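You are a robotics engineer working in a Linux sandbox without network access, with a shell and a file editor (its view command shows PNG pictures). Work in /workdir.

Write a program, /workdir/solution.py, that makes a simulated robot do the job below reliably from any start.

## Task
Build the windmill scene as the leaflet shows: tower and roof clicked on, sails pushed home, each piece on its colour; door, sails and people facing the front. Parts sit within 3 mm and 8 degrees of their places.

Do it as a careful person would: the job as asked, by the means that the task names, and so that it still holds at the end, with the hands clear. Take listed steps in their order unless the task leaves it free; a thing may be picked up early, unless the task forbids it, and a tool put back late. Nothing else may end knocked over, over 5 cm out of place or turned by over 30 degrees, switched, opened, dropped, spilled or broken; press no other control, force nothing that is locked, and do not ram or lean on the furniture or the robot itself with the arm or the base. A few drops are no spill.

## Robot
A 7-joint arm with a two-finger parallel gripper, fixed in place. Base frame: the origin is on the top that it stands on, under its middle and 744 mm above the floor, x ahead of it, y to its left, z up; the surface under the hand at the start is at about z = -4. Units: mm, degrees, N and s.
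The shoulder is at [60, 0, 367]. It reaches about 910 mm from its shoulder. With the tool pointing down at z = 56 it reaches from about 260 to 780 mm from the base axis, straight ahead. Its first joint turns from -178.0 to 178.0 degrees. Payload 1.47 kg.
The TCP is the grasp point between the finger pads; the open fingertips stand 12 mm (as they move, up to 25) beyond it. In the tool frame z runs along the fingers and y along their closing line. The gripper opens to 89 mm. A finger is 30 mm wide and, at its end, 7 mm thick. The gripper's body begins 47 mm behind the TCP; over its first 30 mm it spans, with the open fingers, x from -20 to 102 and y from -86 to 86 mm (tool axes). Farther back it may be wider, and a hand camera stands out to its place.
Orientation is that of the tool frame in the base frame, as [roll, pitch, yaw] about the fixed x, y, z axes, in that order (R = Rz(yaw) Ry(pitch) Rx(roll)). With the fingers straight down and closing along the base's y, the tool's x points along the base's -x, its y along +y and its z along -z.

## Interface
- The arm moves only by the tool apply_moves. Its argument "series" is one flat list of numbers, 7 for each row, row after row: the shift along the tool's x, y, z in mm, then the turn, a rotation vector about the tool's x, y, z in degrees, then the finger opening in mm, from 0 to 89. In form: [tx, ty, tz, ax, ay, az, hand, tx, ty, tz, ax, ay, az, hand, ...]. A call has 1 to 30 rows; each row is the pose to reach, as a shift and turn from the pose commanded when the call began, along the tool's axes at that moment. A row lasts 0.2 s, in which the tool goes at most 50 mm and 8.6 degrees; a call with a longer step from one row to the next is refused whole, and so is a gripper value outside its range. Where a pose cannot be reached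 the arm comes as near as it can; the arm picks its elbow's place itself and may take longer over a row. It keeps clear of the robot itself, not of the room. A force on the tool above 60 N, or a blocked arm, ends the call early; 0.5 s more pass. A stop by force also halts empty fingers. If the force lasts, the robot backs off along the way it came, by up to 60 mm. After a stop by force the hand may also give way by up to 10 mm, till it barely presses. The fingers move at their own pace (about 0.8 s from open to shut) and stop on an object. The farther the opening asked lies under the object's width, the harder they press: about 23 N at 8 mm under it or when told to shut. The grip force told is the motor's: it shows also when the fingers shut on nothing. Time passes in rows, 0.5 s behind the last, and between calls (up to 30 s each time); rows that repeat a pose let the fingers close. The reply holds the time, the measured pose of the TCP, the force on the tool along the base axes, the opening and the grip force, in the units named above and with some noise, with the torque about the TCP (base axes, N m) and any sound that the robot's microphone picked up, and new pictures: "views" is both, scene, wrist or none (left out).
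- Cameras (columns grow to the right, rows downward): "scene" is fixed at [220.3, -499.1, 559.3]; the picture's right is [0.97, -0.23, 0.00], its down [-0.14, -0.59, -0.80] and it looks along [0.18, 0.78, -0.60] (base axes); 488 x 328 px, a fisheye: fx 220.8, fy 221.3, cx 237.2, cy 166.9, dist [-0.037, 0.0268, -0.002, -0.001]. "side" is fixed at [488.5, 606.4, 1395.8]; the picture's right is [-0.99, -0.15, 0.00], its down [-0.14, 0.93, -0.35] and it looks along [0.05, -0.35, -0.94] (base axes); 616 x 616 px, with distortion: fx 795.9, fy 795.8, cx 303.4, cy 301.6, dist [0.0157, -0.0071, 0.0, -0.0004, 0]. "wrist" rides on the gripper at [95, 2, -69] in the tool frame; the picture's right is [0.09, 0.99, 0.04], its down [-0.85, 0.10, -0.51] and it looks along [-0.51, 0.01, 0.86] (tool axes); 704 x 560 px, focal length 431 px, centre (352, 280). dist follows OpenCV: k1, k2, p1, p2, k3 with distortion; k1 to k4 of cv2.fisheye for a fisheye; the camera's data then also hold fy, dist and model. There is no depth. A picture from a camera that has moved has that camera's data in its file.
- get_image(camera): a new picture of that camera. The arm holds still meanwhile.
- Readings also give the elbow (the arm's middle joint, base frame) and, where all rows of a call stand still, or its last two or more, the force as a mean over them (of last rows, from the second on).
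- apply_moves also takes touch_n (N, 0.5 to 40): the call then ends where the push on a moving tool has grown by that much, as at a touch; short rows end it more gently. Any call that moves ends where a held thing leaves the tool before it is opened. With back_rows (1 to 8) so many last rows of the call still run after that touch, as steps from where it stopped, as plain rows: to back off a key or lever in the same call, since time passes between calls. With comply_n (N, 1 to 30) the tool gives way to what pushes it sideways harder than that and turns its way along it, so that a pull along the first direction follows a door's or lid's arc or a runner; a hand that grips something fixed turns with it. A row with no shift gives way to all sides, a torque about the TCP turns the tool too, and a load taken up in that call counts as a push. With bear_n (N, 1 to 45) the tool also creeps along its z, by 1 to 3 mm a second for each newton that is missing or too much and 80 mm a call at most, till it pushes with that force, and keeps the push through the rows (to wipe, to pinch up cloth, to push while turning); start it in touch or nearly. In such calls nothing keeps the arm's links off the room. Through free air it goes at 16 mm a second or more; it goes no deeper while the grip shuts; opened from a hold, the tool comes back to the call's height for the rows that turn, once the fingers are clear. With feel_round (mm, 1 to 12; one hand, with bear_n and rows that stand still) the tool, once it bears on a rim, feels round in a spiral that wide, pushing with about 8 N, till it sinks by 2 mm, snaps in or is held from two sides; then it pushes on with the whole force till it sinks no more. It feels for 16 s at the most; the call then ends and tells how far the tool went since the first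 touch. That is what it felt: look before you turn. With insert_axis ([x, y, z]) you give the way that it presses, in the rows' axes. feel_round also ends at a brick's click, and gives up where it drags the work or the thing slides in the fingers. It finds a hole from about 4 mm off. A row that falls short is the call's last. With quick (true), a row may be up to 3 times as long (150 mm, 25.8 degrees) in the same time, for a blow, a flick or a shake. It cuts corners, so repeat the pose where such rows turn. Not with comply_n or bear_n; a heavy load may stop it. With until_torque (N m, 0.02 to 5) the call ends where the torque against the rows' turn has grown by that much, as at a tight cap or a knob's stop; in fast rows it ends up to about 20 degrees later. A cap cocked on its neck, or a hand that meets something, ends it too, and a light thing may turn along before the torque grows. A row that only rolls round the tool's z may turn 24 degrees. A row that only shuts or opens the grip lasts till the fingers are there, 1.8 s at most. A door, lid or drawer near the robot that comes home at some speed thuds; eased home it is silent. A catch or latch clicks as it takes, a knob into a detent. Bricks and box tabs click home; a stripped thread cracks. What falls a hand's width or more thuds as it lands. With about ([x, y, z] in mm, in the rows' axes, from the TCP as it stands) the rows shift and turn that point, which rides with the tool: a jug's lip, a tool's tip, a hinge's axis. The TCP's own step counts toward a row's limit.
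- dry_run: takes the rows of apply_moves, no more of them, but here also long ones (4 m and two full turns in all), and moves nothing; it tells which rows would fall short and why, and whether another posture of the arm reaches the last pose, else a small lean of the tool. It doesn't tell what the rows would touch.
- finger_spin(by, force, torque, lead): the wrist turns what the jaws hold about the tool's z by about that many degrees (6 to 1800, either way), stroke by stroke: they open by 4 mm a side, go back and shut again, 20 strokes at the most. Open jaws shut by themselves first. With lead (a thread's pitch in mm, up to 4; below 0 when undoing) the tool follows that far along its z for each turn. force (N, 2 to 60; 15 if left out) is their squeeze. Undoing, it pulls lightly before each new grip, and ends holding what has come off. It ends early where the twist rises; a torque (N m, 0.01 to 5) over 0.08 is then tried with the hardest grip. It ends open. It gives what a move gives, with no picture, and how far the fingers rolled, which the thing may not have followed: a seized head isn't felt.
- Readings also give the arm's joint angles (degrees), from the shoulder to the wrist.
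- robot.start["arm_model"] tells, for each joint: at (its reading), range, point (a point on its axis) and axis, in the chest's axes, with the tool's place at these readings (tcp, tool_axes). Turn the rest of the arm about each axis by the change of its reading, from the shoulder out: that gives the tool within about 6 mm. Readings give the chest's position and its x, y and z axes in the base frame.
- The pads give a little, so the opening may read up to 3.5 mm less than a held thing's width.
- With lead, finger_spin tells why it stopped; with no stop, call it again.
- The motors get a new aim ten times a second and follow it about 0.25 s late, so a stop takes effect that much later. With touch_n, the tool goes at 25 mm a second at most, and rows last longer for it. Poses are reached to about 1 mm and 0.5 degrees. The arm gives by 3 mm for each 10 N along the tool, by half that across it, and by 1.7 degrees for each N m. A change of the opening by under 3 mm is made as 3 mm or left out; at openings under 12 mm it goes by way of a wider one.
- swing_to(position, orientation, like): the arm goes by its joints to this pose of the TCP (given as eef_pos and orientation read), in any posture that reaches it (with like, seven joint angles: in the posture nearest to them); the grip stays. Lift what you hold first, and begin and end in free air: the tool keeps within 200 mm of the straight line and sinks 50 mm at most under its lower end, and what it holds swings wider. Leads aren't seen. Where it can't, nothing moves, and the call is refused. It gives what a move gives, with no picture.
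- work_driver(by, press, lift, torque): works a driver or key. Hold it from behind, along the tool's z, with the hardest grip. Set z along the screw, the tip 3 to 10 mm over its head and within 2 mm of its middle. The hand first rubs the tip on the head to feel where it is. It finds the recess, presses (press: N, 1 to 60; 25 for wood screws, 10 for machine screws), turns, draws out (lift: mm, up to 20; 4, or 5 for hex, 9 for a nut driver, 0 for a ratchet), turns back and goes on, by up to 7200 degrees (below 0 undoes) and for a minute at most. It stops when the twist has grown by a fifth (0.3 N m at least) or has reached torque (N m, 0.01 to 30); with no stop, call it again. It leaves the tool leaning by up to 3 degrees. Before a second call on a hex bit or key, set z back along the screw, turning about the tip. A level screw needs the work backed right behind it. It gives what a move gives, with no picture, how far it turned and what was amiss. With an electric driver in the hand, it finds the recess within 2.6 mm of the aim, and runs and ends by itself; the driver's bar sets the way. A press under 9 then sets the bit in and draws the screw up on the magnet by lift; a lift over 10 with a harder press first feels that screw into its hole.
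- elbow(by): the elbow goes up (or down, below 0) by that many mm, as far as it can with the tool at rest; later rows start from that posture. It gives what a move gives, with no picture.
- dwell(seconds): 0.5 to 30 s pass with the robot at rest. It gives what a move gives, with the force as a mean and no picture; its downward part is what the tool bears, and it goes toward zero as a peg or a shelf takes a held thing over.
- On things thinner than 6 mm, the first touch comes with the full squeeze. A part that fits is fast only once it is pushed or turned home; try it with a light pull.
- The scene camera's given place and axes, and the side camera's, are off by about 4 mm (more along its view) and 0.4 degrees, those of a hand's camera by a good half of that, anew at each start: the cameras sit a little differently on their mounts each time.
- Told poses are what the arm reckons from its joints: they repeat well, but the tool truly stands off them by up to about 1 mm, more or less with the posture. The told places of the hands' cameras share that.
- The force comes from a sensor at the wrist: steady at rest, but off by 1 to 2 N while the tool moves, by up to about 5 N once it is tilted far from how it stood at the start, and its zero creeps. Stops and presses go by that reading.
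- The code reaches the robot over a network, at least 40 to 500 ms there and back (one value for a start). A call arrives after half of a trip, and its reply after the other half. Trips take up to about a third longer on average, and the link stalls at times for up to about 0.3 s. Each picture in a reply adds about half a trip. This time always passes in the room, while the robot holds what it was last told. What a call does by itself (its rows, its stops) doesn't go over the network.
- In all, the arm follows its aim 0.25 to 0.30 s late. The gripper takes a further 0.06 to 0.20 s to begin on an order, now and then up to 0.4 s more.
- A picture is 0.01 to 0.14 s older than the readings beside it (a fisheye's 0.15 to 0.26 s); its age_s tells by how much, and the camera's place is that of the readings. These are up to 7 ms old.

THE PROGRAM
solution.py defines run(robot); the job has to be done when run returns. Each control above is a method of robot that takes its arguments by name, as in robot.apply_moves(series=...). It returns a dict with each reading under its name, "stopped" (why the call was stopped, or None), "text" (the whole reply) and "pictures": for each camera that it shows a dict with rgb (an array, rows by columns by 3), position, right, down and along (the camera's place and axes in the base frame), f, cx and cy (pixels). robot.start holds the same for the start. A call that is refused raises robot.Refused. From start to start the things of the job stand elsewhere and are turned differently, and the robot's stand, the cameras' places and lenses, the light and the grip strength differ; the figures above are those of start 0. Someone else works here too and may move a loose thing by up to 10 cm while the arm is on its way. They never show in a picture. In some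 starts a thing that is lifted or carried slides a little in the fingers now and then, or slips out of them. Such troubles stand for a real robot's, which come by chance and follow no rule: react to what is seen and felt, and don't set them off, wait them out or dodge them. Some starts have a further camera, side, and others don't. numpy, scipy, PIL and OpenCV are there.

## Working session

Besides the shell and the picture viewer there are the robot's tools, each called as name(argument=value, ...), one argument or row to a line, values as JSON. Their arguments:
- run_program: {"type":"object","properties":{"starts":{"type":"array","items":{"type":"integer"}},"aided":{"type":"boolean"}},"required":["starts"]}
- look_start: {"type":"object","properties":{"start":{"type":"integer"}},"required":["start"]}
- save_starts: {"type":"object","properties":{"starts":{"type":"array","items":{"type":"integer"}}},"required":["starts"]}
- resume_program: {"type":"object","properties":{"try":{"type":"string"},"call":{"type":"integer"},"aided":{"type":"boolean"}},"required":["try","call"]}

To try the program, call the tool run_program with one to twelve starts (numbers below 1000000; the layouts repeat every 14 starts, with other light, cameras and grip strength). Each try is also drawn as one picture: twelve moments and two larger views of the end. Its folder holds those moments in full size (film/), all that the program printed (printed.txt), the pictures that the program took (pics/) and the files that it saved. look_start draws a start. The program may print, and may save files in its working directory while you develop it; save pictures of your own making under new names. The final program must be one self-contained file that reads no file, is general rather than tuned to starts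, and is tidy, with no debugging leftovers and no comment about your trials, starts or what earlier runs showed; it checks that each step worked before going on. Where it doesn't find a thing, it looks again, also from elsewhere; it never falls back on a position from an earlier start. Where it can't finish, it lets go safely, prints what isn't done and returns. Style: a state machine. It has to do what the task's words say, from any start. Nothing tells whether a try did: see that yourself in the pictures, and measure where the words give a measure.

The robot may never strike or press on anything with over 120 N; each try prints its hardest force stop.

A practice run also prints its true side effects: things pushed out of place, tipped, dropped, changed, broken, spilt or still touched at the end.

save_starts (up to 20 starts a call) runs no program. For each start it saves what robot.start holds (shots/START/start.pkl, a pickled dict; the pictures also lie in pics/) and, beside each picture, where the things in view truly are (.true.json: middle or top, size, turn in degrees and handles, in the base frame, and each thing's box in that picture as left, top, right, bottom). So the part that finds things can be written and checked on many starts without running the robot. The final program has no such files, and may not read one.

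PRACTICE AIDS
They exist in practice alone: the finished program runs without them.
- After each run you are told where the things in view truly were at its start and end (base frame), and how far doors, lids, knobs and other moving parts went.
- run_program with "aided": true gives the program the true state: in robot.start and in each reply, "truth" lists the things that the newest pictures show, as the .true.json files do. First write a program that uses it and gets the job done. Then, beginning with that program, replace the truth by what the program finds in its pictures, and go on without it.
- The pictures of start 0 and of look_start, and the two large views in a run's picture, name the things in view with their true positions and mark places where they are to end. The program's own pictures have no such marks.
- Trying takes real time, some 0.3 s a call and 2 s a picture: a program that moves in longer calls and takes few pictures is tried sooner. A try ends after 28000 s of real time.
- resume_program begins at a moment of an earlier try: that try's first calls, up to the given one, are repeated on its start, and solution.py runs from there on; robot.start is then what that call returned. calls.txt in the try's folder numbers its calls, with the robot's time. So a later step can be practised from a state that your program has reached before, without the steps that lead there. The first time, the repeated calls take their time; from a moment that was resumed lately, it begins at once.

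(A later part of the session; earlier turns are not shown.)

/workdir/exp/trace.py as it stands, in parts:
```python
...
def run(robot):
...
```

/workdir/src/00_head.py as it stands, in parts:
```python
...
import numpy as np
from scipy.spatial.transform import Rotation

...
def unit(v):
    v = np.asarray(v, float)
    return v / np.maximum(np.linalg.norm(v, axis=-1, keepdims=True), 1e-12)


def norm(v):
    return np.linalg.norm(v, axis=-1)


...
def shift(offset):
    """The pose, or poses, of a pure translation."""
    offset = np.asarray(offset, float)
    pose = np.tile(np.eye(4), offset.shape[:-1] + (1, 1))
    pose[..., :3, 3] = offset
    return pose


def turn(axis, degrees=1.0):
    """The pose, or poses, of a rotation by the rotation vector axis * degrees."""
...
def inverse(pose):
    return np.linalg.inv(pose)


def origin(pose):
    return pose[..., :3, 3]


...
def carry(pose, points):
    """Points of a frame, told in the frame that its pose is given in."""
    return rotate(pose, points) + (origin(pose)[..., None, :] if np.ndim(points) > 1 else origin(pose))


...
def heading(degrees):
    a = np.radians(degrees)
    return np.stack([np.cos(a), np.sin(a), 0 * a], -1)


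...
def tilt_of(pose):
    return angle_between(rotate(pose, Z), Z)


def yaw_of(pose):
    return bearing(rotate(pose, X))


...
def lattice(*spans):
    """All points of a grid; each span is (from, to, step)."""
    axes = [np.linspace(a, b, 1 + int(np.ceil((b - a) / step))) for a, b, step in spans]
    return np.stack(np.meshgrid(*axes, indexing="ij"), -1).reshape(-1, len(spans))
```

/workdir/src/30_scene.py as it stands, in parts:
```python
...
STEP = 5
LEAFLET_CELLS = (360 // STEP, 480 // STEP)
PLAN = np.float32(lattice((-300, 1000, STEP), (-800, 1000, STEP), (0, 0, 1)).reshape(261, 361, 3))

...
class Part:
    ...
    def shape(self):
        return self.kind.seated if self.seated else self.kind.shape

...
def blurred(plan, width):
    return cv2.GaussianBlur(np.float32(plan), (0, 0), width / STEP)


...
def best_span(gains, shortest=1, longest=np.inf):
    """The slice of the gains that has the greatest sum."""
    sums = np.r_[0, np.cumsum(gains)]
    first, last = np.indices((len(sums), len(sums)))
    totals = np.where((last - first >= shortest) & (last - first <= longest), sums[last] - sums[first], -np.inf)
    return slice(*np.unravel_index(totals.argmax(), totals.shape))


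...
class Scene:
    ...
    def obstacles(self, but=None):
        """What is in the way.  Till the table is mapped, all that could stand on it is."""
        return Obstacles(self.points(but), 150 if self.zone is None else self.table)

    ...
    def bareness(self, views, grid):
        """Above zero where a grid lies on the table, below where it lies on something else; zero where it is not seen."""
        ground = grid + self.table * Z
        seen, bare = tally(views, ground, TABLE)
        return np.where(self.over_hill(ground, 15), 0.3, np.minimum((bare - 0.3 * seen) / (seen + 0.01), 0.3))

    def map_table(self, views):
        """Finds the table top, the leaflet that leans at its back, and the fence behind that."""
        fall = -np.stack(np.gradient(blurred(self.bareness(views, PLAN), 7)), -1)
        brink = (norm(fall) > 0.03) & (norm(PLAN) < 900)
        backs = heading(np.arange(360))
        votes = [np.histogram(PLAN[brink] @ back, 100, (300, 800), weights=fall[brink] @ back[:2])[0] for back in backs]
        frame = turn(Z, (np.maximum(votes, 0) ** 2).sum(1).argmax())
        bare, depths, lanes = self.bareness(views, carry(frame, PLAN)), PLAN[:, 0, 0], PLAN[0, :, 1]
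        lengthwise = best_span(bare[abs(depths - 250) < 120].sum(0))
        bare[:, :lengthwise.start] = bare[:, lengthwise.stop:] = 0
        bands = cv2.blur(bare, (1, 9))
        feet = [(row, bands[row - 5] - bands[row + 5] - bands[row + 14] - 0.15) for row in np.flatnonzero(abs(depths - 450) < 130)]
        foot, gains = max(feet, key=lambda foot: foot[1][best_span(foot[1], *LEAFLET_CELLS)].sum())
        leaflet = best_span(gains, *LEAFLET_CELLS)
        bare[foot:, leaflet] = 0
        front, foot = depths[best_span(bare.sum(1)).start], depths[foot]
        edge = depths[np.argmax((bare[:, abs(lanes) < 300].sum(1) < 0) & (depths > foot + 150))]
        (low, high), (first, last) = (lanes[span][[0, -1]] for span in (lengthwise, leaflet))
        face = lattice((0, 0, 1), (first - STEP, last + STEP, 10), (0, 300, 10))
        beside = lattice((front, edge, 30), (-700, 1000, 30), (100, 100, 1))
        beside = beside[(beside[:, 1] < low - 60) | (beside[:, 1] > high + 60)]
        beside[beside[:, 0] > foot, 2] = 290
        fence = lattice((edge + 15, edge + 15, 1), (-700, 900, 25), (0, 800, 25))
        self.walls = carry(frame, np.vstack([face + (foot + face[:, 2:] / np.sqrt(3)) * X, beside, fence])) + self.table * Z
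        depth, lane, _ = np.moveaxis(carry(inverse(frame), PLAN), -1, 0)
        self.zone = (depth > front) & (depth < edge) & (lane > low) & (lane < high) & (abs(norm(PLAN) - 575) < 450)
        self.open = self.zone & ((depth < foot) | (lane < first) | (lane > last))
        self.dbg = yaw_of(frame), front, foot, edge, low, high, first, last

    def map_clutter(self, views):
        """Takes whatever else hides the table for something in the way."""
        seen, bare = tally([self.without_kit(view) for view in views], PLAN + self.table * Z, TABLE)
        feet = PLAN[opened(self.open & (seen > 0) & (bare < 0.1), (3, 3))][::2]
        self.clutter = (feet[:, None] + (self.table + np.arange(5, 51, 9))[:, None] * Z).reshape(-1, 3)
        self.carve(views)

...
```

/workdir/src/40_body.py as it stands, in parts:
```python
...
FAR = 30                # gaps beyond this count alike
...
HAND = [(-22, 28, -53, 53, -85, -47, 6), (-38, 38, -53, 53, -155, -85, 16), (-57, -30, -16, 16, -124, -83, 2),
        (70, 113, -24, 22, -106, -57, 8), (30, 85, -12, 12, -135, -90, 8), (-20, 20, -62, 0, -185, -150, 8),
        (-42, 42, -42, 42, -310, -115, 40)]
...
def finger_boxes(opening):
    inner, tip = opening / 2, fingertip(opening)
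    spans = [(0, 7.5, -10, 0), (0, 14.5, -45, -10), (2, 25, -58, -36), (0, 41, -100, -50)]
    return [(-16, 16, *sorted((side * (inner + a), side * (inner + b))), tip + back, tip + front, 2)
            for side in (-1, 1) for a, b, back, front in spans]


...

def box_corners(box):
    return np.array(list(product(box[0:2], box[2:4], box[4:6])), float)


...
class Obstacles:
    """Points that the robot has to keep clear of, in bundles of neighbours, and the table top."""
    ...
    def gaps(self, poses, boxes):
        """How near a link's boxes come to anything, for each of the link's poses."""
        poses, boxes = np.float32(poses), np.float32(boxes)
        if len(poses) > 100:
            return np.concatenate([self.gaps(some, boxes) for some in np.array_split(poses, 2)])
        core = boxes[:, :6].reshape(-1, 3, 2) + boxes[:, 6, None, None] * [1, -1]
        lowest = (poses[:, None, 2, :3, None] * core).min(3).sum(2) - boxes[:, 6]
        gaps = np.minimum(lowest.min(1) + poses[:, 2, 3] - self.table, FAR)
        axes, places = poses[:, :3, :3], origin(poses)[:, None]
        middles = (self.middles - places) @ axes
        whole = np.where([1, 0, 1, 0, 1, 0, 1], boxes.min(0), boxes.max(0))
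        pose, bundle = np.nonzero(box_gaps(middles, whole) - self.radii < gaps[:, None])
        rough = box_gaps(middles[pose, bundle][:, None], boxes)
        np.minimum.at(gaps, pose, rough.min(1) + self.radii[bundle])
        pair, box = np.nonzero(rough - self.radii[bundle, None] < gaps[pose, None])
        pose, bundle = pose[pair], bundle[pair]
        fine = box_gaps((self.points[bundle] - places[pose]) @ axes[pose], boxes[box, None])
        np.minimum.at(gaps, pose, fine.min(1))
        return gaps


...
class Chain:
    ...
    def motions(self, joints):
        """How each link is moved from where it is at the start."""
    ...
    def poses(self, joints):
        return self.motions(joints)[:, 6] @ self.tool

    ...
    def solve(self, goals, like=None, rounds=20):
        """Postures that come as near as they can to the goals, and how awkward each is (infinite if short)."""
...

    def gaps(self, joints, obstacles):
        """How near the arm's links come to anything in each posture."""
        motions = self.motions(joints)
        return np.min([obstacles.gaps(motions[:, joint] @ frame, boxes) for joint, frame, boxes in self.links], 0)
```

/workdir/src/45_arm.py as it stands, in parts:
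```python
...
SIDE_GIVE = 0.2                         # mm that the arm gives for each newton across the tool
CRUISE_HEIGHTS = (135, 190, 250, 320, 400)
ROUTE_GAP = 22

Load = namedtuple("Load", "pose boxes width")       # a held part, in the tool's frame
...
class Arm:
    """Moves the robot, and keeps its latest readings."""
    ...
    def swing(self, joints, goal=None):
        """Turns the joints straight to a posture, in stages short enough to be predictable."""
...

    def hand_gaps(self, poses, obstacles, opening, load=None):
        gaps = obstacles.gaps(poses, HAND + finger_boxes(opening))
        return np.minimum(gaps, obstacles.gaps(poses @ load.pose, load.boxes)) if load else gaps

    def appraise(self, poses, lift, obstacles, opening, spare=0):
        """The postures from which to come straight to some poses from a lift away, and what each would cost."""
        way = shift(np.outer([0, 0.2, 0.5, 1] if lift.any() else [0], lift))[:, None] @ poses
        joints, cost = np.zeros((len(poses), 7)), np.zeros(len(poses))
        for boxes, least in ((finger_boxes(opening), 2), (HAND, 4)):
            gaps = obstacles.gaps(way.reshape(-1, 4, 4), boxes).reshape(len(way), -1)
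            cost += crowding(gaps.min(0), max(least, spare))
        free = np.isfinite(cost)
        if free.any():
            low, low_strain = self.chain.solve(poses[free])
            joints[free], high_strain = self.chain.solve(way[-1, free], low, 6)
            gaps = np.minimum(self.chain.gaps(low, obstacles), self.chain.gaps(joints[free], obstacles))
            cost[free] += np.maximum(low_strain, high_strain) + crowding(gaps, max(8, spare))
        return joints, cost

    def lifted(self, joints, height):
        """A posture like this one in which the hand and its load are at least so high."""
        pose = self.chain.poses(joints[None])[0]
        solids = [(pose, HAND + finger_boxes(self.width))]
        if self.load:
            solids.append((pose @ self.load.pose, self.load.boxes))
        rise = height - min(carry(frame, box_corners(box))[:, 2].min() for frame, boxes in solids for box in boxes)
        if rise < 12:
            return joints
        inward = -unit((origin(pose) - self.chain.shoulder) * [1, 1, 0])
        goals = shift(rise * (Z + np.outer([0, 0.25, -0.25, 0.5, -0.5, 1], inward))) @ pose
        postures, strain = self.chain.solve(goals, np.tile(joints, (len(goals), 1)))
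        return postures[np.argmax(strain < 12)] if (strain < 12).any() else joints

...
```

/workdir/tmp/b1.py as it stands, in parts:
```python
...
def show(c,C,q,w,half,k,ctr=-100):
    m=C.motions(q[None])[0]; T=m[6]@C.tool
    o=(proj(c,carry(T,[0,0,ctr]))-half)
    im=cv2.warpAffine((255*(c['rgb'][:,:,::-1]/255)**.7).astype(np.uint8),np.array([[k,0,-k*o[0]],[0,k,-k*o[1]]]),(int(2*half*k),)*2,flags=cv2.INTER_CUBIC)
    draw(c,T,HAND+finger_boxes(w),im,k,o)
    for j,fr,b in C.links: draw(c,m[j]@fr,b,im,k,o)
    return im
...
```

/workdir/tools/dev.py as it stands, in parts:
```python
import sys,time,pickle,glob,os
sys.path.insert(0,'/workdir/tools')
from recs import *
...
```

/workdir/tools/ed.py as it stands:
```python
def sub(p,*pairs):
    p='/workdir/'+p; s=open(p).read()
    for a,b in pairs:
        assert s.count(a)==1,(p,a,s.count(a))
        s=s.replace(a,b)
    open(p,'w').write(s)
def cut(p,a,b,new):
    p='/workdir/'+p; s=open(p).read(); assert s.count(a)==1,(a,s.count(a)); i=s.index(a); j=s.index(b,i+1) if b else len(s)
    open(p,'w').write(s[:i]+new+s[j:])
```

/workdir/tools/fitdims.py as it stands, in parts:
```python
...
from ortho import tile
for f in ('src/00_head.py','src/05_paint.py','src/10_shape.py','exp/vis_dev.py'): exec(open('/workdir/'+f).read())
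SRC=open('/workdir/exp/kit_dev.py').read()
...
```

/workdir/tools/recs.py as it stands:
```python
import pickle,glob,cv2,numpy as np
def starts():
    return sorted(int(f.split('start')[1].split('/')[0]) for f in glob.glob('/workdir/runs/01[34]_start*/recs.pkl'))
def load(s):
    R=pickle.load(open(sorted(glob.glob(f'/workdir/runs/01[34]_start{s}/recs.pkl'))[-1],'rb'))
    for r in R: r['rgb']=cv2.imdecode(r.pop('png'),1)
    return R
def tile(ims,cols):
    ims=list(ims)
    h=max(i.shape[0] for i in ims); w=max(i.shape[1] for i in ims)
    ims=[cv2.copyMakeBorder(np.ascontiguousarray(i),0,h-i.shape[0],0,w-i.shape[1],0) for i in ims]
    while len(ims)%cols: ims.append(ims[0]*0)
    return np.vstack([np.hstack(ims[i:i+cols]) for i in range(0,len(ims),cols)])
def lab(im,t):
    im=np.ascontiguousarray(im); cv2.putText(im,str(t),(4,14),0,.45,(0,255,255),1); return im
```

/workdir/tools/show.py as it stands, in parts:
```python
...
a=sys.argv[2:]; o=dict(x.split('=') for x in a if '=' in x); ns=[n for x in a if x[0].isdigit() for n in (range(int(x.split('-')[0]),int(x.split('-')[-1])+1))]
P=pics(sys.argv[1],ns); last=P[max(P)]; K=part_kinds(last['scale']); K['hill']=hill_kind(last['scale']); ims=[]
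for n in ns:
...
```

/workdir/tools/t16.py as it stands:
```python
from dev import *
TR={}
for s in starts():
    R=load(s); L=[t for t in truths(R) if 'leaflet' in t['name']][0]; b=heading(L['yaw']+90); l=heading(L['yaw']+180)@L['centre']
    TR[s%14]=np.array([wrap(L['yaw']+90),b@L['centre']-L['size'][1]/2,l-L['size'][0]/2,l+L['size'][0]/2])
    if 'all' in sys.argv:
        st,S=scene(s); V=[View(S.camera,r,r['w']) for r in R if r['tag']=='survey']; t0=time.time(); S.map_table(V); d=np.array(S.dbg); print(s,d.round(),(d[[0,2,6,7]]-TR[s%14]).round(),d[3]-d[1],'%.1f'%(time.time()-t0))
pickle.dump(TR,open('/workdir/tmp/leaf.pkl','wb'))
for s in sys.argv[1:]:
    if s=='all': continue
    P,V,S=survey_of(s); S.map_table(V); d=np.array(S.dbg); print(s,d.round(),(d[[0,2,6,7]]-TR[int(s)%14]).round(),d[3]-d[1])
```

View /workdir/tmp/a.png

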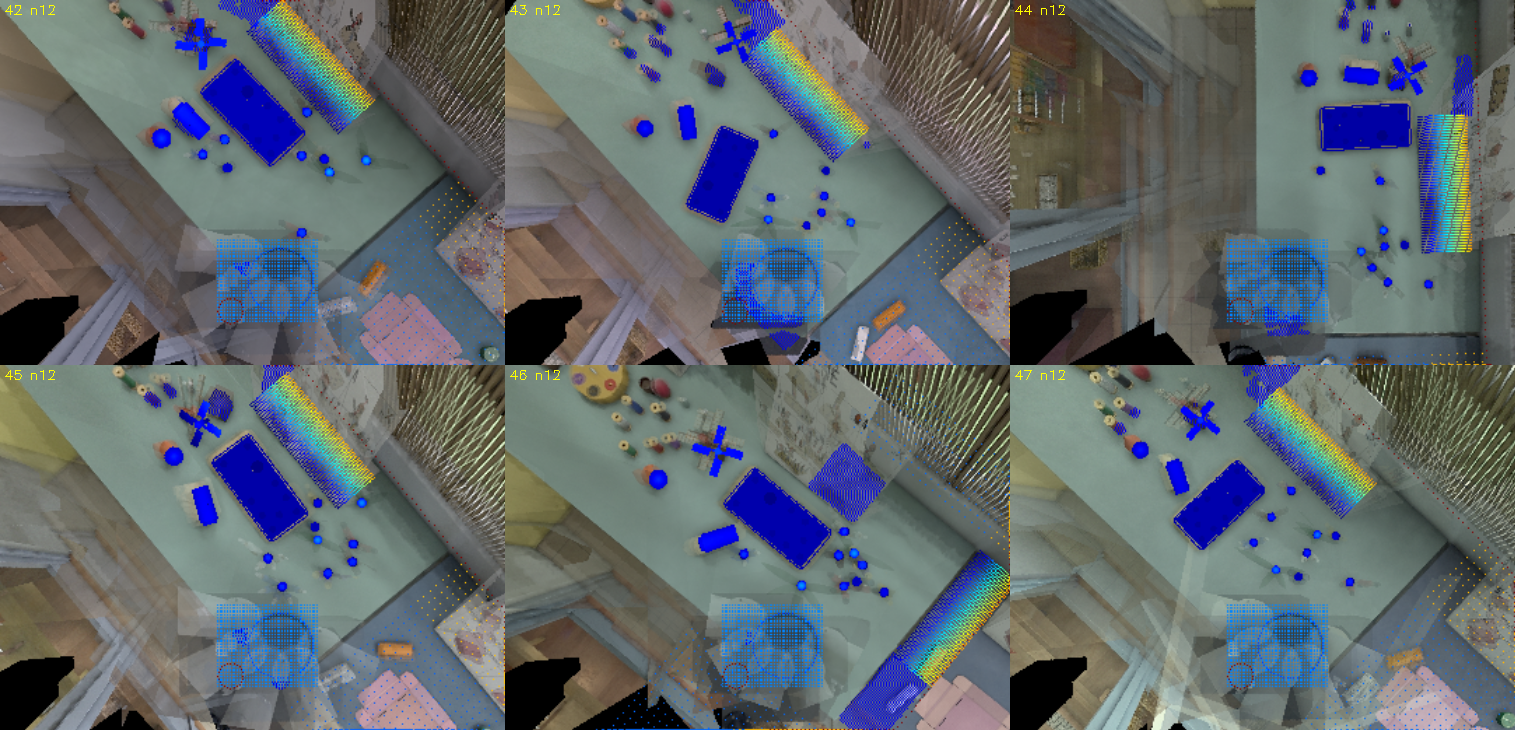

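```bash
cd /workdir && cat > /tmp/e.py <<'EOF'
import sys; sys.path.insert(0,'/workdir/tools')
from ed import *
cut('src/30_scene.py','    def map_table(self','    def map_clutter','''    def table_frame(self, views):
        """A frame whose x points across the table to its back, and whose y runs along it."""
        bare = blurred(self.bareness(views, PLAN), 7)
        fall = np.stack(np.gradient(bare), -1)
        brink = (norm(fall) > 0.03) & (norm(PLAN) < 900)
        votes = [np.histogram(PLAN[brink] @ way, 160, (0, 800), weights=fall[brink] @ way[:2])[0]
                 for way in heading(np.arange(360))]
        angles = np.square(votes).reshape(4, 90, -1).sum((0, 2)).argmax() + np.array([[0, 180], [90, 270]])
        extents = np.percentile(heading(angles) @ PLAN[bare > 0.25].T, 97, axis=2)
        across = extents.sum(1).argmin()
        return turn(Z, angles[across, extents[across].argmax()])

    def map_table(self, views):
        """Finds the table top and the leaflet that leans at its back.  The fence is right behind the leaflet."""
        frame, depths, lanes = self.table_frame(views), PLAN[:, 0, 0], PLAN[0, :, 1]
        bare = self.bareness(views, carry(frame, PLAN))
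        low, high = lanes[best_span(bare[abs(depths - 250) < 120].sum(0))][[0, -1]]
        bare *= (lanes >= low) & (lanes <= high)
        bands, rows = cv2.blur(bare, (1, 9)), np.flatnonzero(abs(depths - 450) < 130)
        steps = bands[rows - 5] - 2 * bands[rows + 4] - 0.3
        spans = [best_span(step, *LEAFLET_CELLS) for step in steps]
        best = np.argmax([step[span].sum() for step, span in zip(steps, spans)])
        front, foot, (first, last) = depths[best_span(bare.sum(1)).start], depths[rows[best]], lanes[spans[best]][[0, -1]]
        back = foot + LEAFLET_DEPTH
        face = lattice((foot, foot, 1), (first - 10, last + 10, 10), (0, 290, 10))
        beside = lattice((front, back, 30), (-700, 1000, 30), (100, 100, 1))
        beside = beside[(beside[:, 1] < low - 60) | (beside[:, 1] > high + 60)]
        beside[beside[:, 0] > foot, 2] = 290
        fence = lattice((back, back, 1), (-700, 900, 25), (0, 800, 25))
        self.walls = carry(frame, np.vstack([face + face[:, 2:] / np.sqrt(3) * X, beside, fence])) + self.table * Z
        depth, lane, _ = np.moveaxis(carry(inverse(frame), PLAN), -1, 0)
        self.zone = (depth > front) & (depth < back - 25) & (lane > low) & (lane < high) & (abs(norm(PLAN) - 575) < 450)
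        self.open = self.zone & ((depth < foot) | (lane < first) | (lane > last))
        self.dbg = yaw_of(frame), front, foot, back, low, high, first, last

''')
sub('src/30_scene.py',('LEAFLET_CELLS = (360 // STEP, 480 // STEP)\n','LEAFLET_CELLS, LEAFLET_DEPTH = (360 // STEP, 480 // STEP), 215\n'))
EOF
python /tmp/e.py; python tools/t16.py all 42 43 44 45 46 47 48 49
cat > tools/route.py <<'EOF'
from dev import *
class R: pass
def rload(f):
    d=pickle.load(open(f,'rb')); r=R(); r.start=d['start']; arm=Arm(r); arm.joints=d['a']; arm.width=d['w']; arm.load=d['load'] and Load(*d['load']); return arm,d['b'],Obstacles(d['points'],d['table'])
def explain(arm,route,O):
    levers=[14,14,9,11,5,5,2]; legs=[np.linspace(a,b,2+int(norm((b-a)*levers)/14)) for a,b in zip(route,route[1:])]; J=np.vstack(legs); leg=np.concatenate([[i]*len(l) for i,l in enumerate(legs)])
    P=arm.chain.poses(J); M=arm.chain.motions(J)
    G={'hand':O.gaps(P,HAND+finger_boxes(arm.width)),**{'link%d'%j:O.gaps(M[:,j]@f,b) for j,f,b in arm.chain.links}}
    if arm.load: G['load']=O.gaps(P@arm.load.pose,arm.load.boxes)
    g=np.min(list(G.values()),0); al=[min(.7*g[e],g[e]-1)+.12*norm(origin(P)-origin(P[e])) for e in (0,-1)]; sl=g-np.minimum(np.minimum(*al),22); i=sl.argmin()
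    return 'leg%d %s gap %.0f at %s ends %.0f %.0f z %s'%(leg[i],min(G,key=lambda k:G[k][i]),g[i],origin(P[i]).round(),g[0],g[-1],origin(arm.chain.poses(np.array(route)))[:,2].round())
if __name__=='__main__':
  for f in sys.argv[1:]:
    arm,b,O=rload(f); print(f,arm.joints.round(),b.round())
    for h in (135,250,400):
        up,down=(arm.lifted(e,O.table+h) for e in (arm.joints,b)); print('  ',h,explain(arm,[arm.joints,up,down,b],O))
EOF
python tools/route.py runs/017_start{42,43,45,46,48,49}/route1.pkl runs/017_start46/route16.pkl runs/017_start48/route{9,25}.pkl runs/017_start49/route5.pkl
```

```text
14 [ -49. -100.  500.  715. -100. 1000.  265.  730.] [-1. -3.  9. 32.] 815.0 0.4
15 [ -47. -170.  420.  635. -190. 1000.  205.  650.] [ 0.  5.  4. 19.] 805.0 0.4
16 [ -90. -120.  470.  685. -180. 1000.  110.  565.] [-2. -3. 21. 37.] 805.0 0.4
17 [ -51. -120.  470.  685. -120. 1000.  255.  730.] [-2. -8. 16. 55.] 805.0 0.4
18 [ -39.  -90.  490.  705. -310. 1000.   90.  505.] [-0.  1.  6. 11.] 795.0 0.4
19 [ -44. -140.  460.  675. -150. 1000.  195.  640.] [  2.  22. -13.   5.] 815.0 0.4
20 [  -4.  -90.  495.  710. -225.  990.  165.  595.] [-0.  1.  2. 19.] 800.0 0.4
21 [  -5. -135.  455.  670. -240. 1000.  135.  610.] [-1. -2.  4. 28.] 805.0 0.4
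22 [  -5.  -90.  495.  710. -290. 1000.  100.  525.] [-2. -4. 19. 34.] 800.0 0.4
23 [ -39. -130.  470.  685. -180. 1000.  260.  685.] [ 1. 15. -6. 28.] 815.0 0.4
24 [ -42. -160.  430.  645. -180.  980.  230.  655.] [ 1. 13. -7. 10.] 805.0 0.4
25 [   5.  -85.  500.  715. -265. 1000.  135.  570.] [  2.  18. -15.  -2.] 800.0 0.4
26 [  -5.  -95.  485.  700. -190. 1000.  225.  685.] [-0.  4.  3. 20.] 795.0 0.4
27 [   3. -105.  490.  705. -310. 1000.   90.  535.] [ 1. 10. -9.  3.] 810.0 0.4
30 [ -90. -120.  470.  685. -185. 1000.  105.  565.] [-2. -3. 16. 37.] 805.0 0.4
31 [ -50. -110.  475.  690. -125. 1000.  250.  715.] [-1. -3. 11. 40.] 800.0 0.4
42 [ -48.  -90.  510.  725. -100.  965.  260.  735.] [-0.  7.  4. 37.] 815.0
43 [ -48. -175.  410.  625. -185. 1000.  210.  660.] [-1. -5.  9. 29.] 800.0
44 [ -90. -120.  465.  680. -185. 1000.  105.  560.] [-2. -8. 16. 32.] 800.0
45 [ -50. -110.  475.  690. -125. 1000.  250.  715.] [-1. -3. 11. 40.] 800.0
46 [ -39.  -85.  495.  710. -305. 1000.   85.  510.] [-0.  6.  1. 16.] 795.0
47 [ -44. -135.  460.  675. -150. 1000.  195.  630.] [  2.  22. -13.  -5.] 810.0
48 [  -4.  -85.  500.  715. -230. 1000.  165.  590.] [-0.  6.  2. 14.] 800.0
49 [  -5. -130.  455.  670. -240. 1000.  135.  610.] [-1. -2.  4. 28.] 800.0
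runs/017_start42/route1.pkl [  32.   65.  -18.   61.  -24.   18. -126.] [  34.   22.    2.  131. -116.   44. -154.]
   135 leg1 load gap 12 at [630. 231. 204.] ends -1 30 z [179. 216. 217. 168.]
   250 leg1 load gap 7 at [639. 227. 193.] ends -1 30 z [179. 331. 168. 168.]
   400 leg0 load gap -1 at [834. 282. 238.] ends -1 30 z [179. 481. 168. 168.]
runs/017_start43/route1.pkl [ 41.  70. -39.  66. -44.  20. 101.] [-17.  46.   5. 125.  40.  95. 100.]
   135 leg1 load gap -67 at [466. -54.  31.] ends -1 25 z [162. 208. 196. 135.]
   250 leg1 load gap -1 at [754.  11. 227.] ends -1 25 z [162. 323. 311. 135.]
   400 leg0 load gap -1 at [849. 188. 203.] ends -1 25 z [162. 473. 461. 135.]
runs/017_start45/route1.pkl [ 29.  44.  -5.  63. -17.  82. -49.] [-52.  38.   8. 101.  21.  55.  63.]
   135 leg1 hand gap -8 at [ 627. -127.  187.] ends 30 30 z [274. 274. 148. 119.]
   250 leg1 hand gap -8 at [ 572. -224.  257.] ends 30 30 z [274. 274. 263. 119.]
   400 leg2 hand gap 9 at [ 507. -341.  270.] ends 30 30 z [274. 413. 413. 119.]
runs/017_start46/route1.pkl [-23. -11.  -1. 163.   3.  58.   4.] [14. 52. -1. 65. -3. 93. -7.]
   135 leg1 load gap -1 at [525.  10. 227.] ends 30 30 z [147. 192. 192. 164.]
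   250 leg0 link2 gap 15 at [219. -59. 307.] ends 30 30 z [147. 307. 307. 164.]
   400 leg0 link2 gap 12 at [219. -59. 457.] ends 30 30 z [147. 457. 457. 164.]
runs/017_start48/route1.pkl [ 96.  62. -11.  61. -20.  95. 144.] [-47.  34.  13. 106.  34.  69.  42.]
   135 leg1 hand gap -8 at [530. 145. 167.] ends 30 30 z [136. 184. 207. 162.]
   250 leg1 hand gap 8 at [545. 102. 284.] ends 30 30 z [136. 299. 322. 162.]
   400 leg0 link2 gap -4 at [163. 463. 449.] ends 30 30 z [136. 449. 472. 162.]
runs/017_start49/route1.pkl [ 93.  70. -12.  46. -22.  64. 100.] [   7.    3.   -7.  157. -121.   48.  -19.]
   135 leg1 hand gap -2 at [623. 125. 272.] ends 30 30 z [124. 184. 221. 176.]
   250 leg1 load gap 9 at [574.  80. 385.] ends 30 30 z [124. 299. 336. 176.]
   400 leg0 link2 gap 9 at [178. 637. 449.] ends 30 30 z [124. 449. 486. 176.]
runs/017_start46/route16.pkl [-78.  23.   6. 124.  18.  44.  45.] [ 33.  26.  -7. 115. -14.  51. -43.]
   135 leg1 hand gap -6 at [530.  77. 164.] ends 30 27 z [123. 167. 167. 140.]
   250 leg2 hand gap 18 at [514. 182. 211.] ends 30 27 z [123. 282. 282. 140.]
   400 leg2 hand gap 21 at [528. 188. 219.] ends 30 27 z [123. 432. 432. 140.]
runs/017_start48/route9.pkl [ 88.  21.  -2. 123. -14.  45. -48.] [  41.  -15.    1.  165.   -3.   30. -121.]
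   135 leg1 hand gap -6 at [211. 369. 156.] ends 30 29 z [138. 138. 158. 158.]
   250 leg0 link4 gap 16 at [120. 453. 264.] ends 30 29 z [138. 264. 261. 158.]
   400 leg0 link4 gap 14 at [120. 453. 414.] ends 30 29 z [138. 414. 411. 158.]
runs/017_start48/route25.pkl [ 88.  21.  -2. 123. -14.  45. -48.] [-29. -23.  -0. 133.   0.  59.   0.]
   135 leg1 hand gap -2 at [305. 385. 199.] ends 30 30 z [138. 138. 380. 380.]
   250 leg0 link4 gap 16 at [120. 453. 264.] ends 30 30 z [138. 264. 380. 380.]
   400 leg0 link4 gap 14 at [120. 453. 414.] ends 30 30 z [138. 414. 412. 380.]
runs/017_start49/route5.pkl [ 93.  70. -12.  46. -22.  64. 100.] [   8.    3.   -7.  157. -119.   48.  -20.]
   135 leg1 hand gap -2 at [621. 129. 271.] ends 30 30 z [124. 184. 221. 176.]
   250 leg1 load gap 8 at [573.  83. 384.] ends 30 30 z [124. 299. 336. 176.]
   400 leg0 link2 gap 9 at [178. 637. 449.] ends 30 30 z [124. 449. 486. 176.]
```

```bash
cd /workdir && cat > /tmp/e.py <<'EOF'
import sys; sys.path.insert(0,'/workdir/tools')
from ed import *
sub('src/30_scene.py',('''np.histogram(PLAN[brink] @ way, 160, (0, 800), weights=fall[brink] @ way[:2])[0]
                 for way in heading(np.arange(360))]
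        angles = np.square(votes).reshape''','''np.histogram(PLAN[brink] @ way, 800, (0, 800), weights=fall[brink] @ way[:2])[0]
                 for way in heading(np.arange(360))]
        lines = cv2.GaussianBlur(np.array(votes), (25, 1), 4) ** 2
        angles = lines.reshape'''))
sub('src/00_head.py',('from scipy.spatial','from scipy.sparse.csgraph import dijkstra\nfrom scipy.spatial'))
cut('src/45_arm.py','    def hand_gaps','    def appraise','')
cut('src/45_arm.py','    def lifted',None,'''    def gaps(self, joints, obstacles):
        """How near the arm, the hand or its load come to anything in each posture."""
        poses = self.chain.poses(joints)
        return np.min([self.chain.gaps(joints, obstacles),
                       *(obstacles.gaps(poses @ frame, boxes) for frame, boxes in self.solids())], 0)

    def solids(self):
        return [(np.eye(4), HAND + finger_boxes(self.width))] + ([self.load[:2]] if self.load else [])

    def heights(self, poses):
        """How low the hand or its load reach in each pose."""
        return np.min([lowest(poses @ frame, boxes) for frame, boxes in self.solids()], 0)

    def waypoints(self, ends, table):
        """Postures that a route may pass: above each of its ends, and with the arm drawn in."""
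        postures = []
        for end, pose in zip(ends, self.chain.poses(ends)):
            rises = table + CRUISE_HEIGHTS - self.heights(pose[None])
            inward = -unit((origin(pose) - self.chain.shoulder) * [1, 1, 0])
            goals = shift([max(rise, 10) * (Z + share * inward) for rise in rises for share in (0, 0.7, -0.5)]) @ pose
            above, strain = self.chain.solve(goals, np.tile(end, (len(goals), 1)))
            postures += list(above[strain < 15])
        for (first, *_, last), (second, fourth) in product(np.linspace(*ends, 3), DRAWN_IN):
            postures.append([np.clip(first, -100, 75), second, 0, fourth, 0, 180 - fourth + second, last])
        return postures

    def route_to(self, joints, obstacles):
        """The postures on the shortest clear way to a posture, or None.  Only near its ends may it pass low or close."""
        ends = np.array([self.joints, joints])
        end_poses, end_gaps = self.chain.poses(ends), self.gaps(ends, obstacles)

        def clear(postures):
            poses = self.chain.poses(postures)
            away = origin(poses)[:, None] - origin(end_poses)
            floor = np.min(self.heights(end_poses) - 25 + norm(away[..., :2]), 1)
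            least = np.min(np.minimum(0.6 * end_gaps, end_gaps - 1) + 0.08 * norm(away), 1)
            fine = self.heights(poses) > np.minimum(floor, obstacles.table + LOWEST_CRUISE)
            if fine.any():
                fine[fine] = self.gaps(postures[fine], obstacles) > np.minimum(least[fine], ROUTE_GAP)
            return fine

        nodes = np.array(self.waypoints(ends, obstacles.table))
        nodes = np.vstack([ends, nodes[clear(nodes)]])
        lengths = norm((nodes[:, None] - nodes) * LEVERS)
        costs, tested = lengths + 100, set()
        while True:
            onward, legs = dijkstra(costs, indices=1, return_predecessors=True)[1], []
            if onward[0] < 0:
                return None
            while not legs or legs[-1][1] != 1:
                start = legs[-1][1] if legs else 0
                legs.append((start, onward[start]))
            for a, b in sorted(set(legs) - tested, key=lambda leg: -lengths[leg]):
                way = np.linspace(nodes[a], nodes[b], 3 + int(lengths[a, b] / 14))
                if not (clear(way[1::6]).all() and clear(way).all()):
                    costs[a, b] = costs[b, a] = np.inf
                    break
                tested.add((a, b))
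            else:
                return [nodes[b] for _, b in legs]

    def travel(self, goal, joints, obstacles):
        """Takes the tool to a pose in the given posture.  Tells whether there was a clear way."""
        route = self.route_to(joints, obstacles)
        if route is None:
            return False
        for posture in route[:-1]:
            self.swing(posture)
        self.swing(joints, goal)
        return True
''')
sub('src/45_arm.py',('''CRUISE_HEIGHTS = (135, 190, 250, 320, 400)
ROUTE_GAP = 22
''','''ROUTE_GAP, LOWEST_CRUISE = 22, 125
CRUISE_HEIGHTS = np.array([145, 250, 350])
DRAWN_IN = [(-20, 110), (-5, 95), (10, 110)]     # second and fourth joint of postures with the hand high and near
LEVERS = [14, 14, 9, 11, 5, 5, 2]       # mm that a degree of each joint can move the hand
'''))
sub('src/40_body.py',('''        core = boxes[:, :6].reshape(-1, 3, 2) + boxes[:, 6, None, None] * [1, -1]
        lowest = (poses[:, None, 2, :3, None] * core).min(3).sum(2) - boxes[:, 6]
        gaps = np.minimum(lowest.min(1) + poses[:, 2, 3] - self.table, FAR)
''','''        gaps = np.minimum(lowest(poses, boxes) - self.table, FAR)
'''),('''def box_corners''','''def lowest(poses, boxes):
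    """How low some boxes reach in each pose of their frame."""
    boxes = np.asarray(boxes)
    core = boxes[:, :6].reshape(-1, 3, 2) + boxes[:, 6, None, None] * [1, -1]
    return ((poses[:, None, 2, :3, None] * core).min(3).sum(2) - boxes[:, 6]).min(1) + poses[:, 2, 3]


def box_corners'''))
EOF
python /tmp/e.py; python tools/t16.py 42 43 44 45 46 47 48 49; cat > tools/route2.py <<'EOF'
from route import *
for f in sys.argv[1:]:
    arm,b,O=rload(f); t0=time.time(); r=arm.route_to(b,O); print(f[5:],'%.1fs'%(time.time()-t0),r and origin(arm.chain.poses(np.array(r))).round().tolist())
P=arm.chain.poses(np.array([[0,s,0,f,0,180-f+s,0] for s,f in DRAWN_IN],float)); print(origin(P),tilt_of(P))
EOF
python tools/route2.py runs/017_start{42,43,45,46,48,49}/route1.pkl runs/017_start46/route16.pkl runs/017_start48/route{9,25}.pkl runs/017_start49/route5.pkl
```

```text
42 [ -48.  -90.  510.  725. -100.  965.  260.  735.] [-0.  7.  4. 37.] 815.0
43 [ -48. -175.  410.  625. -185. 1000.  210.  660.] [-1. -5.  9. 29.] 800.0
44 [ -90. -120.  465.  680. -185. 1000.  105.  560.] [-2. -8. 16. 32.] 800.0
45 [ -50. -110.  475.  690. -125. 1000.  250.  715.] [-1. -3. 11. 40.] 800.0
46 [ -39.  -85.  495.  710. -305. 1000.   85.  510.] [-0.  6.  1. 16.] 795.0
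47 [ -44. -135.  460.  675. -150. 1000.  195.  630.] [  2.  22. -13.  -5.] 810.0
48 [  -4.  -85.  500.  715. -230. 1000.  165.  590.] [-0.  6.  2. 14.] 800.0
49 [  -5. -130.  455.  670. -240. 1000.  135.  610.] [-1. -2.  4. 28.] 800.0
017_start42/route1.pkl 0.1s None
017_start43/route1.pkl 0.4s None
017_start45/route1.pkl 0.2s [[488.0, -326.0, 363.0], [488.0, -326.0, 263.0], [488.0, -326.0, 119.0]]
017_start46/route1.pkl 0.3s [[245.0, -68.0, 202.0], [545.0, -39.0, 511.0], [596.0, 110.0, 164.0]]
017_start48/route1.pkl 0.2s [[504.0, 200.0, 511.0], [522.0, -161.0, 162.0]]
017_start49/route1.pkl 0.3s [[372.0, 374.0, 511.0], [483.0, -119.0, 231.0], [457.0, -111.0, 176.0]]
017_start46/route16.pkl 0.3s [[510.0, -185.0, 511.0], [415.0, 233.0, 284.0], [509.0, 180.0, 140.0]]
017_start48/route9.pkl 0.1s [[118.0, 438.0, 159.0], [315.0, 225.0, 260.0], [276.0, 191.0, 158.0]]
017_start48/route25.pkl 0.1s [[501.0, 252.0, 597.0], [410.0, -193.0, 380.0]]
017_start49/route5.pkl 0.3s [[370.0, 376.0, 511.0], [483.0, -119.0, 231.0], [457.0, -111.0, 176.0]]
[[568.72  -0.01 597.68]
 [547.22  -0.02 511.11]
 [485.17  -0.01 284.33]] [140.01 170.01 159.99]
```

```bash
cd /workdir && cat > /tmp/e.py <<'EOF'
import sys; sys.path.insert(0,'/workdir/tools')
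from ed import *
sub('src/45_arm.py',('180 - fourth + second','180 - fourth - second'),('[(-20, 110), (-5, 95), (10, 110)] ','[(-20, 132), (-3, 106), (2, 118)] '))
sub('src/30_scene.py',('face = lattice((foot, foot, 1)','face = lattice((foot - 8, foot - 8, 1)'))
sub('tools/route2.py',('180-f+s','180-f-s'))
EOF
python /tmp/e.py; python tools/route2.py runs/017_start{45,46,48,49}/route1.pkl runs/017_start46/route16.pkl runs/017_start48/route{9,25}.pkl; cat > tools/sec.sh <<'EOF'
#!/bin/bash
# sec.sh start 'regex of state header' [exclude]
d=$(ls -d /workdir/runs/*_start$1 2>/dev/null | tail -1); [ -d /workdir/runs/$1 ] && d=/workdir/runs/$1
awk -v p="$2" '/^== /{on=($0~p)} on' $d/log.txt | grep -v -E "^  pic|posture${3:+|$3}" | sed 's/apply_moves //; s/  */ /g' | cut -c1-${W:-230}
EOF
chmod +x tools/sec.sh; W=420 tools/sec.sh 44 'SEAT sails|CHECK sails' 'refit (hill|tower)' | head -70
```

```text
017_start45/route1.pkl 0.2s [[488.0, -326.0, 363.0], [488.0, -326.0, 263.0], [488.0, -326.0, 119.0]]
017_start46/route1.pkl 0.3s [[245.0, -68.0, 202.0], [532.0, -38.0, 307.0], [596.0, 110.0, 164.0]]
017_start48/route1.pkl 0.2s [[180.0, 539.0, 299.0], [486.0, -149.0, 217.0], [522.0, -161.0, 162.0]]
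017_start49/route1.pkl 0.3s [[357.0, 357.0, 414.0], [483.0, -119.0, 231.0], [457.0, -111.0, 176.0]]
017_start46/route16.pkl 0.3s [[238.0, -417.0, 177.0], [456.0, 260.0, 307.0], [509.0, 180.0, 140.0]]
017_start48/route9.pkl 0.1s [[118.0, 438.0, 159.0], [315.0, 225.0, 260.0], [276.0, 191.0, 158.0]]
017_start48/route25.pkl 0.1s [[463.0, 230.0, 414.0], [410.0, -193.0, 380.0]]
[[431.55   0.3  356.99]
 [524.11   0.29 413.95]
 [533.9    0.29 306.99]] [179.95 179.95 179.95]
== SEAT sails call 239 t 284 cpu 26
 measure_load sails 1 q 0.28 [-0. -0.4 -1.3] [ 0. -0.4 -1.4] ERR [-2.1 0.1 0.1] yaw 0.2 tilt 89.1/89
 measure_load sails 1 q 0.25 [-0. -0.9 -3. ] [-0.3 -5.9 -0.2] ERR [ 0.4 -6.8 -3.2] yaw 5.3 tilt 86.7/89
 refit roof 1 q 0.69 [0.2 0.1 0.7] [-0. -0. -0.2] ERR [-1.1 -0.2 1.6] yaw -0.3 tilt 0.0/0
 244 [-39.9 -0.6 11.2 -0.4 -0.4 -0.2 0. ] at [626.9, -302.4, 144.4] F [-0.23, -0.97, 0.67] w 17.6 
 off [-0.3 0.1 -0.4] [ 0.1 0.2 -0. ]
 measure_load sails 1 q 0.29 [ 0. -0.8 -2.2] [ 0. -1.2 -1.5] ERR [-2.9 -0.1 0.9] yaw 0.7 tilt 89.6/90
 measure_load sails 1 q 0.37 [-0.6 -2.4 -2. ] [-0.4 -2.7 -2.1] ERR [0.7 0.9 3.3] yaw -8.7 tilt 94.9/90
 refit roof 2 q 0.68 [-0.2 -0.3 0.1] [-0. -0. 0.2] ERR [-0.5 -0.1 1.7] yaw -0.1 tilt 0.0/0
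 246 [-15.1 -3.3 -0.6 -1.8 9.5 0.2 0. ] at [612.5, -298.1, 143.9] F [0.32, -0.81, 0.84] w 17.6 
 off [ 0.1 -0.2 -0.2] [-0.1 0.2 0.1]
 247 [-44.1 -0. 4.4 -0. 0. 0. 0. ] at [607.9, -297.6, 144.7] F [0.0, -0.9, 0.7] w 17.6 stopped in row 6: touc 
 248 [0 0 0 0 0 0 0] at [599.2, -299.9, 144.5] F [2.1, -0.55, 0.9] w 17.6 stopped in row 2: it sank and bears again, or is held from two sides; the commanded pose is now the measured one FEEL topped in row 2: it sank and bears again, or is held from two sides; the commanded pose is now the measured one 
 measure_load sails 1 q 0.18 [-0.1 0.3 0. ] [ 0. -0.2 -0.1] ERR [0.9 1. 2.8] yaw -9.3 tilt 89.8/86
 measure_load sails 1 q 0.20 [-2.8 1.8 0.6] [-0.6 -7.3 0.1] ERR [-3.6 -2.2 -0.1] yaw -4.5 tilt 87.0/86
 refit roof 2 q 0.61 [-0.7 0.3 -0. ] [-0. -0. 0.5] ERR [8.4 0.3 1.8] yaw 2.4 tilt 0.0/0
 250 [ 4.4 0. -0.4 -0. -0. 0. 0. ] at [604.2, -299.5, 144.6] F [-0.1, -0.6, 0.6] w 17.6 
 251 [ 7.9 -0.9 -1.8 0.6 -0.3 0. 0. ] at [611.7, -296.7, 144.2] F [0.26, -0.69, 0.61] w 17.6 
 off [0.2 1. 0. ] [-0.1 -0.1 0.4]
 252 [-44.1 -0. 4.4 0. -0. -0. 0. ] at [594.2, -298.8, 144.4] F [0.2, -0.4, 0.7] w 17.6 stopped in row 14: tou 
 253 [0 0 0 0 0 0 0] at [587.7, -300.3, 143.9] F [2.04, -0.59, 1.31] w 17.6 stopped in row 2: it sank and bears again, or is held from two sides; the commanded pose is now the measured one FEEL topped in row 2: it sank and bears again, or is held from two sides; the commanded pose is now the measured one 
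 measure_load sails 1 q 0.21 [-0. 0.5 0. ] [-0. 0.8 -0.2] ERR [3.2 2.3 3.2] yaw -11.0 tilt 90.1/85
 measure_load sails 1 q 0.22 [-1.3 1.2 2.5] [-0. 4.3 -0.8] ERR [-0.4 -0.3 1.4] yaw -15.5 tilt 91.7/85
 refit roof 2 q 0.55 [-0.1 0.1 -0. ] [-0. -0. 0.2] ERR [19.4 0.3 1.7] yaw 5.5 tilt 0.0/0
 255 [17.3 -0. -1.6 -0. 0. 0. 0. ] at [605.8, -298.7, 143.5] F [-0.1, -0.5, 0.3] w 17.6 
 256 [ 3.4 -0.2 -1.3 0.7 -0.3 -0.2 0. ] at [609.2, -297.1, 144.5] F [-0.06, -0.57, 0.8] w 17.6 
 off [0.7 0.6 0.3] [-0. -0.2 0.3]
 257 [-44.1 -0. 4.4 0. -0. -0. 0. ] at [587.0, -298.7, 144.1] F [0.0, -0.7, 0.6] w 17.6 stopped in row 17: tou 
 258 [0 0 0 0 0 0 0] at [579.8, -300.8, 142.3] F [2.06, -0.59, 0.57] w 17.2 stopped in row 2: it sank and bears again, or is held from two sides; the commanded pose is now the measured one FEEL topped in row 2: it sank and bears again, or is held from two sides; the commanded pose is now the measured one 
 259 [21.4 0.1 -1.9 0. 0. 0. 0. ] at [600.9, -299.1, 141.8] F [-0.2, -0.4, 0.9] w 17.2 
 260 [ 7.1 0.8 -3.3 0.1 -0.5 0.2 0. ] at [608.1, -296.5, 144.1] F [-0.12, -0.71, 0.87] w 17.2 
 off [-0.3 0. -0.1] [-0.1 -0. 0.1]
 261 [-44.1 -0. 4.4 0. -0. -0. 0. ] at [579.9, -298.4, 144.4] F [0.2, -0.4, 0.9] w 17.2 stopped in row 22: tou 
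 262 [0 0 0 0 0 0 0] at [570.9, -300.5, 144.9] F [2.0, -0.28, 0.85] w 17.2 stopped in row 2: it sank and bears again, or is held from two sides; the commanded pose is now the measured one FEEL topped in row 2: it sank and bears again, or is held from two sides; the commanded pose is now the measured one 
 263 [ 0. -0. 0. -0. -0. -0. 0.] at [571.6, -299.7, 145.4] F [-0.01, -0.58, 0.44] w 17.2 
 264 [ 0. -0.4 0.2 -0. -0. -0. 0. ] at [571.6, -299.8, 145.4] F [0.0, -0.58, 0.44] w 17.2 
 265 [ 0. -0.4 0.2 -0. -0. -0. 0. ] at [571.5, -300.0, 144.1] F [0.05, -0.61, 0.47] w 17.2 
 266 [ 0. -0.3 0.2 -0. -0. -0. 0. ] at [571.5, -300.0, 144.1] F [0.02, -0.62, 0.46] w 17.2 
 267 [ 0. -0.3 0.2 -0. -0. -0. 0. ] at [571.5, -300.0, 144.0] F [0.02, -0.6, 0.47] w 17.2 
 268 [ 0. -0.3 0.2 -0. -0. -0. 0. ] at [571.5, -299.9, 143.2] F [0.01, -0.62, 0.83] w 17.2 
 269 [ 0. -0.3 0.1 -0. -0. -0. 0. ] at [571.5, -299.9, 143.1] F [0.01, -0.62, 0.87] w 17.2 
 270 [ 0. -0.3 0.1 -0. -0. -0. 0. ] at [571.5, -299.9, 143.2] F [0.03, -0.59, 0.89] w 17.2 
 271 [ 0. -0.3 0.1 -0. -0. -0. 0. ] at [571.5, -299.9, 143.2] F [0.01, -0.6, 0.89] w 17.2 
 272 [ 0. -0.3 0.1 -0. -0. -0. 0. ] at [571.5, -299.6, 142.0] F [0.29, -0.7, 0.91] w 17.2 
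 273 [ 0. -0.3 0.1 -0. -0. -0. 0. ] at [571.5, -299.6, 142.0] F [0.3, -0.72, 0.9] w 17.2 
 274 [ 0. 0. 0. -0. -0. -0. 30.3] at [571.5, -299.7, 141.9] F [0.31, -0.71, 1.09] w 30.4 
 275 [ 97.4 7.5 -4.4 2.5 -10.4 0.5 30.3] at [669.2, -298.7, 146.5] F [0.1, -0.6, 1.1] w 30.4 
== CHECK sails call 275 t 352 cpu 27
 LOST hill confirm_host
SETBACK check: the hill is no longer where it was
== CHECK sails call 310 t 383 cpu 30
 refit roof 2 q 0.77 [ 0.8 -0.3 -0.6] [-0. 0. -0.] ERR [-0.6 0.1 1.6] yaw 0.3 tilt 0.0/0
 measure_seated sails 2 q 0.10 [-0.2 0.1 -0.3] [ 0.1 -0.9 1.2] ERR [-49.6 -6. 91.5] yaw -5.9 tilt 90.1/47
 LOST sails check
SETBACK check: the sails is not in its place
== SEAT sails call 403 t 478 cpu 38
 measure_load sails 1 q 0.43 [0. 0. 0.2] [ 0. 1.4 -0.7] ERR [-0.2 0.7 0.4] yaw 29.3 tilt 91.2/90
 refit roof 0 q 0.00 [ 0. -0. 0.] [0. 0. 0.] ERR [-0.7 0.6 1.5] yaw 0.3 tilt 0.0/0
 409 [-40.2 -0.1 10. 0.7 1.3 -0.2 0. ] at [597.6, -321.4, 149.4] F [-0.47, -0.9, 0.21] w 17.2 
 off [0.3 0.1 0. ] [-0. 0.1 -0.2]
 measure_load sails 1 q 0.45 [ 0. -0.1 0.7] [-0. 0.5 0.2] ERR [ 0.7 -0. 1.2] yaw -25.7 tilt 90.5/89
 refit roof 0 q 0.00 [ 0. -0. 0.] [ 0. 0. -0.] ERR [-0.8 0.4 1.5] yaw 0.3 tilt 0.0/0
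 411 [-10.7 -0.1 2.6 -0.2 0.5 0. 0. ] at [586.3, -321.1, 149.2] F [-0.29, -0.87, 0.12] w 17.2 
 off [-0. -0.4 -0.1] [ 0.2 0.4 -0.1]
 412 [-43.1 -0.1 10.1 0. 0. -0. 0. ] at [548.6, -318.0, 149.0] F [-0.6, -0.6, 0.8] w 17.2 stopped in row 28: tou 
 413 [ 0. 0. 0. 0. 0. -0. 0.] at [548.8, -318.1, 149.1] F [-0.44, -0.58, 0.46] w 17.2 
 414 [ 0. -0.2 0.1 0. 0. -0. 0. ] at [548.8, -318.2, 149.1] F [-0.33, -0.59, 0.42] w 17.2 
 415 [ 0. -0.2 0.1 0. 0. -0. 0. ] at [548.8, -318.2, 149.1] F [-0.32, -0.64, 0.42] w 17.2 
 416 [ 0. -0.2 0.1 0. 0. -0. 0. ] at [548.8, -318.2, 149.1] F [-0.33, -0.65, 0.41] w 17.2 
 417 [ 0. -0.2 0.1 0. 0. -0. 0. ] at [548.8, -318.2, 149.1] F [-0.35, -0.68, 0.43] w 17.2 
```

```bash
cd /workdir && for s in 44 45 46 48; do echo $s $(awk '/^== /{on=($0~"SEAT sails")} on' runs/017_start$s/log.txt | grep "^  pic" | awk '{print $2}') ; tools/sec.sh $s 'PICK sails' | grep -e "grip " ; done; cat > tools/multi.py <<'EOF'
# multi.py run:pic ... [opts]
import sys,subprocess,cv2
sys.path.insert(0,'/workdir/tools'); from recs import *
a=[x for x in sys.argv[1:] if ':' in x]; o=[x for x in sys.argv[1:] if ':' not in x]; ims=[]
for x in a:
    r,p=x.split(':')
    subprocess.run(['python','/workdir/tools/show.py',r,*p.split(','),*[y for y in o if 'cols' not in y],'cols=99']); im=cv2.imread('/workdir/tmp/a.png'); ims+=np.hsplit(im,len(p.split(',')))
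cv2.imwrite('/workdir/tmp/a.png',tile(ims,min(len(ims),1560//ims[0].shape[1])))
EOF
sed -i 's/P=pics(sys.argv\[1\],ns); last=P\[max(P)\]/P=pics(sys.argv[1],ns); last=P[max(P)]/' tools/show.py
```

```text
44 55 56 57 58 111 112
 grip cost 7.3 pitch -75 aside -14 h 32 spin -150 [ 3.3 71.3 -40.8 69.3 -65.2 34.3 128.1]
 grip cost 17.3 pitch -75 aside -14 h 34 spin -45 [ 23.1 43.4 -50.9 124.4 4.7 -3.3 7.8]
45 54 55 56 57
 grip cost 6.0 pitch 60 aside 13 h 32 spin 165 [11.8 67.8 10.6 47.3 18.3 49.7 86.8]
46 45 46 50 51 52 53 58 59
 grip cost 3.1 pitch 45 aside 11 h 32 spin 90 [ 44.5 59. -16.8 63.1 -32.7 69.1 -68. ]
 grip cost 2.7 pitch 45 aside 11 h 32 spin 90 [ 43.7 8.6 3.2 145.6 -66.7 54. 138.6]
 grip cost 3.1 pitch -45 aside -11 h 32 spin 75 [ 10.4 25.7 12.7 118.3 37.7 65.9 -141.9]
48 60 61
 grip cost 3.4 pitch -60 aside -13 h 32 spin -15 [ 58.9 57.5 -3. 90.2 6.4 -27.7 -1.1]
```

```bash
cd /workdir && python tools/multi.py 44:55,56,112 45:54,55 46:46,51,59 48:61 size=510
```

```text
(no output)
```

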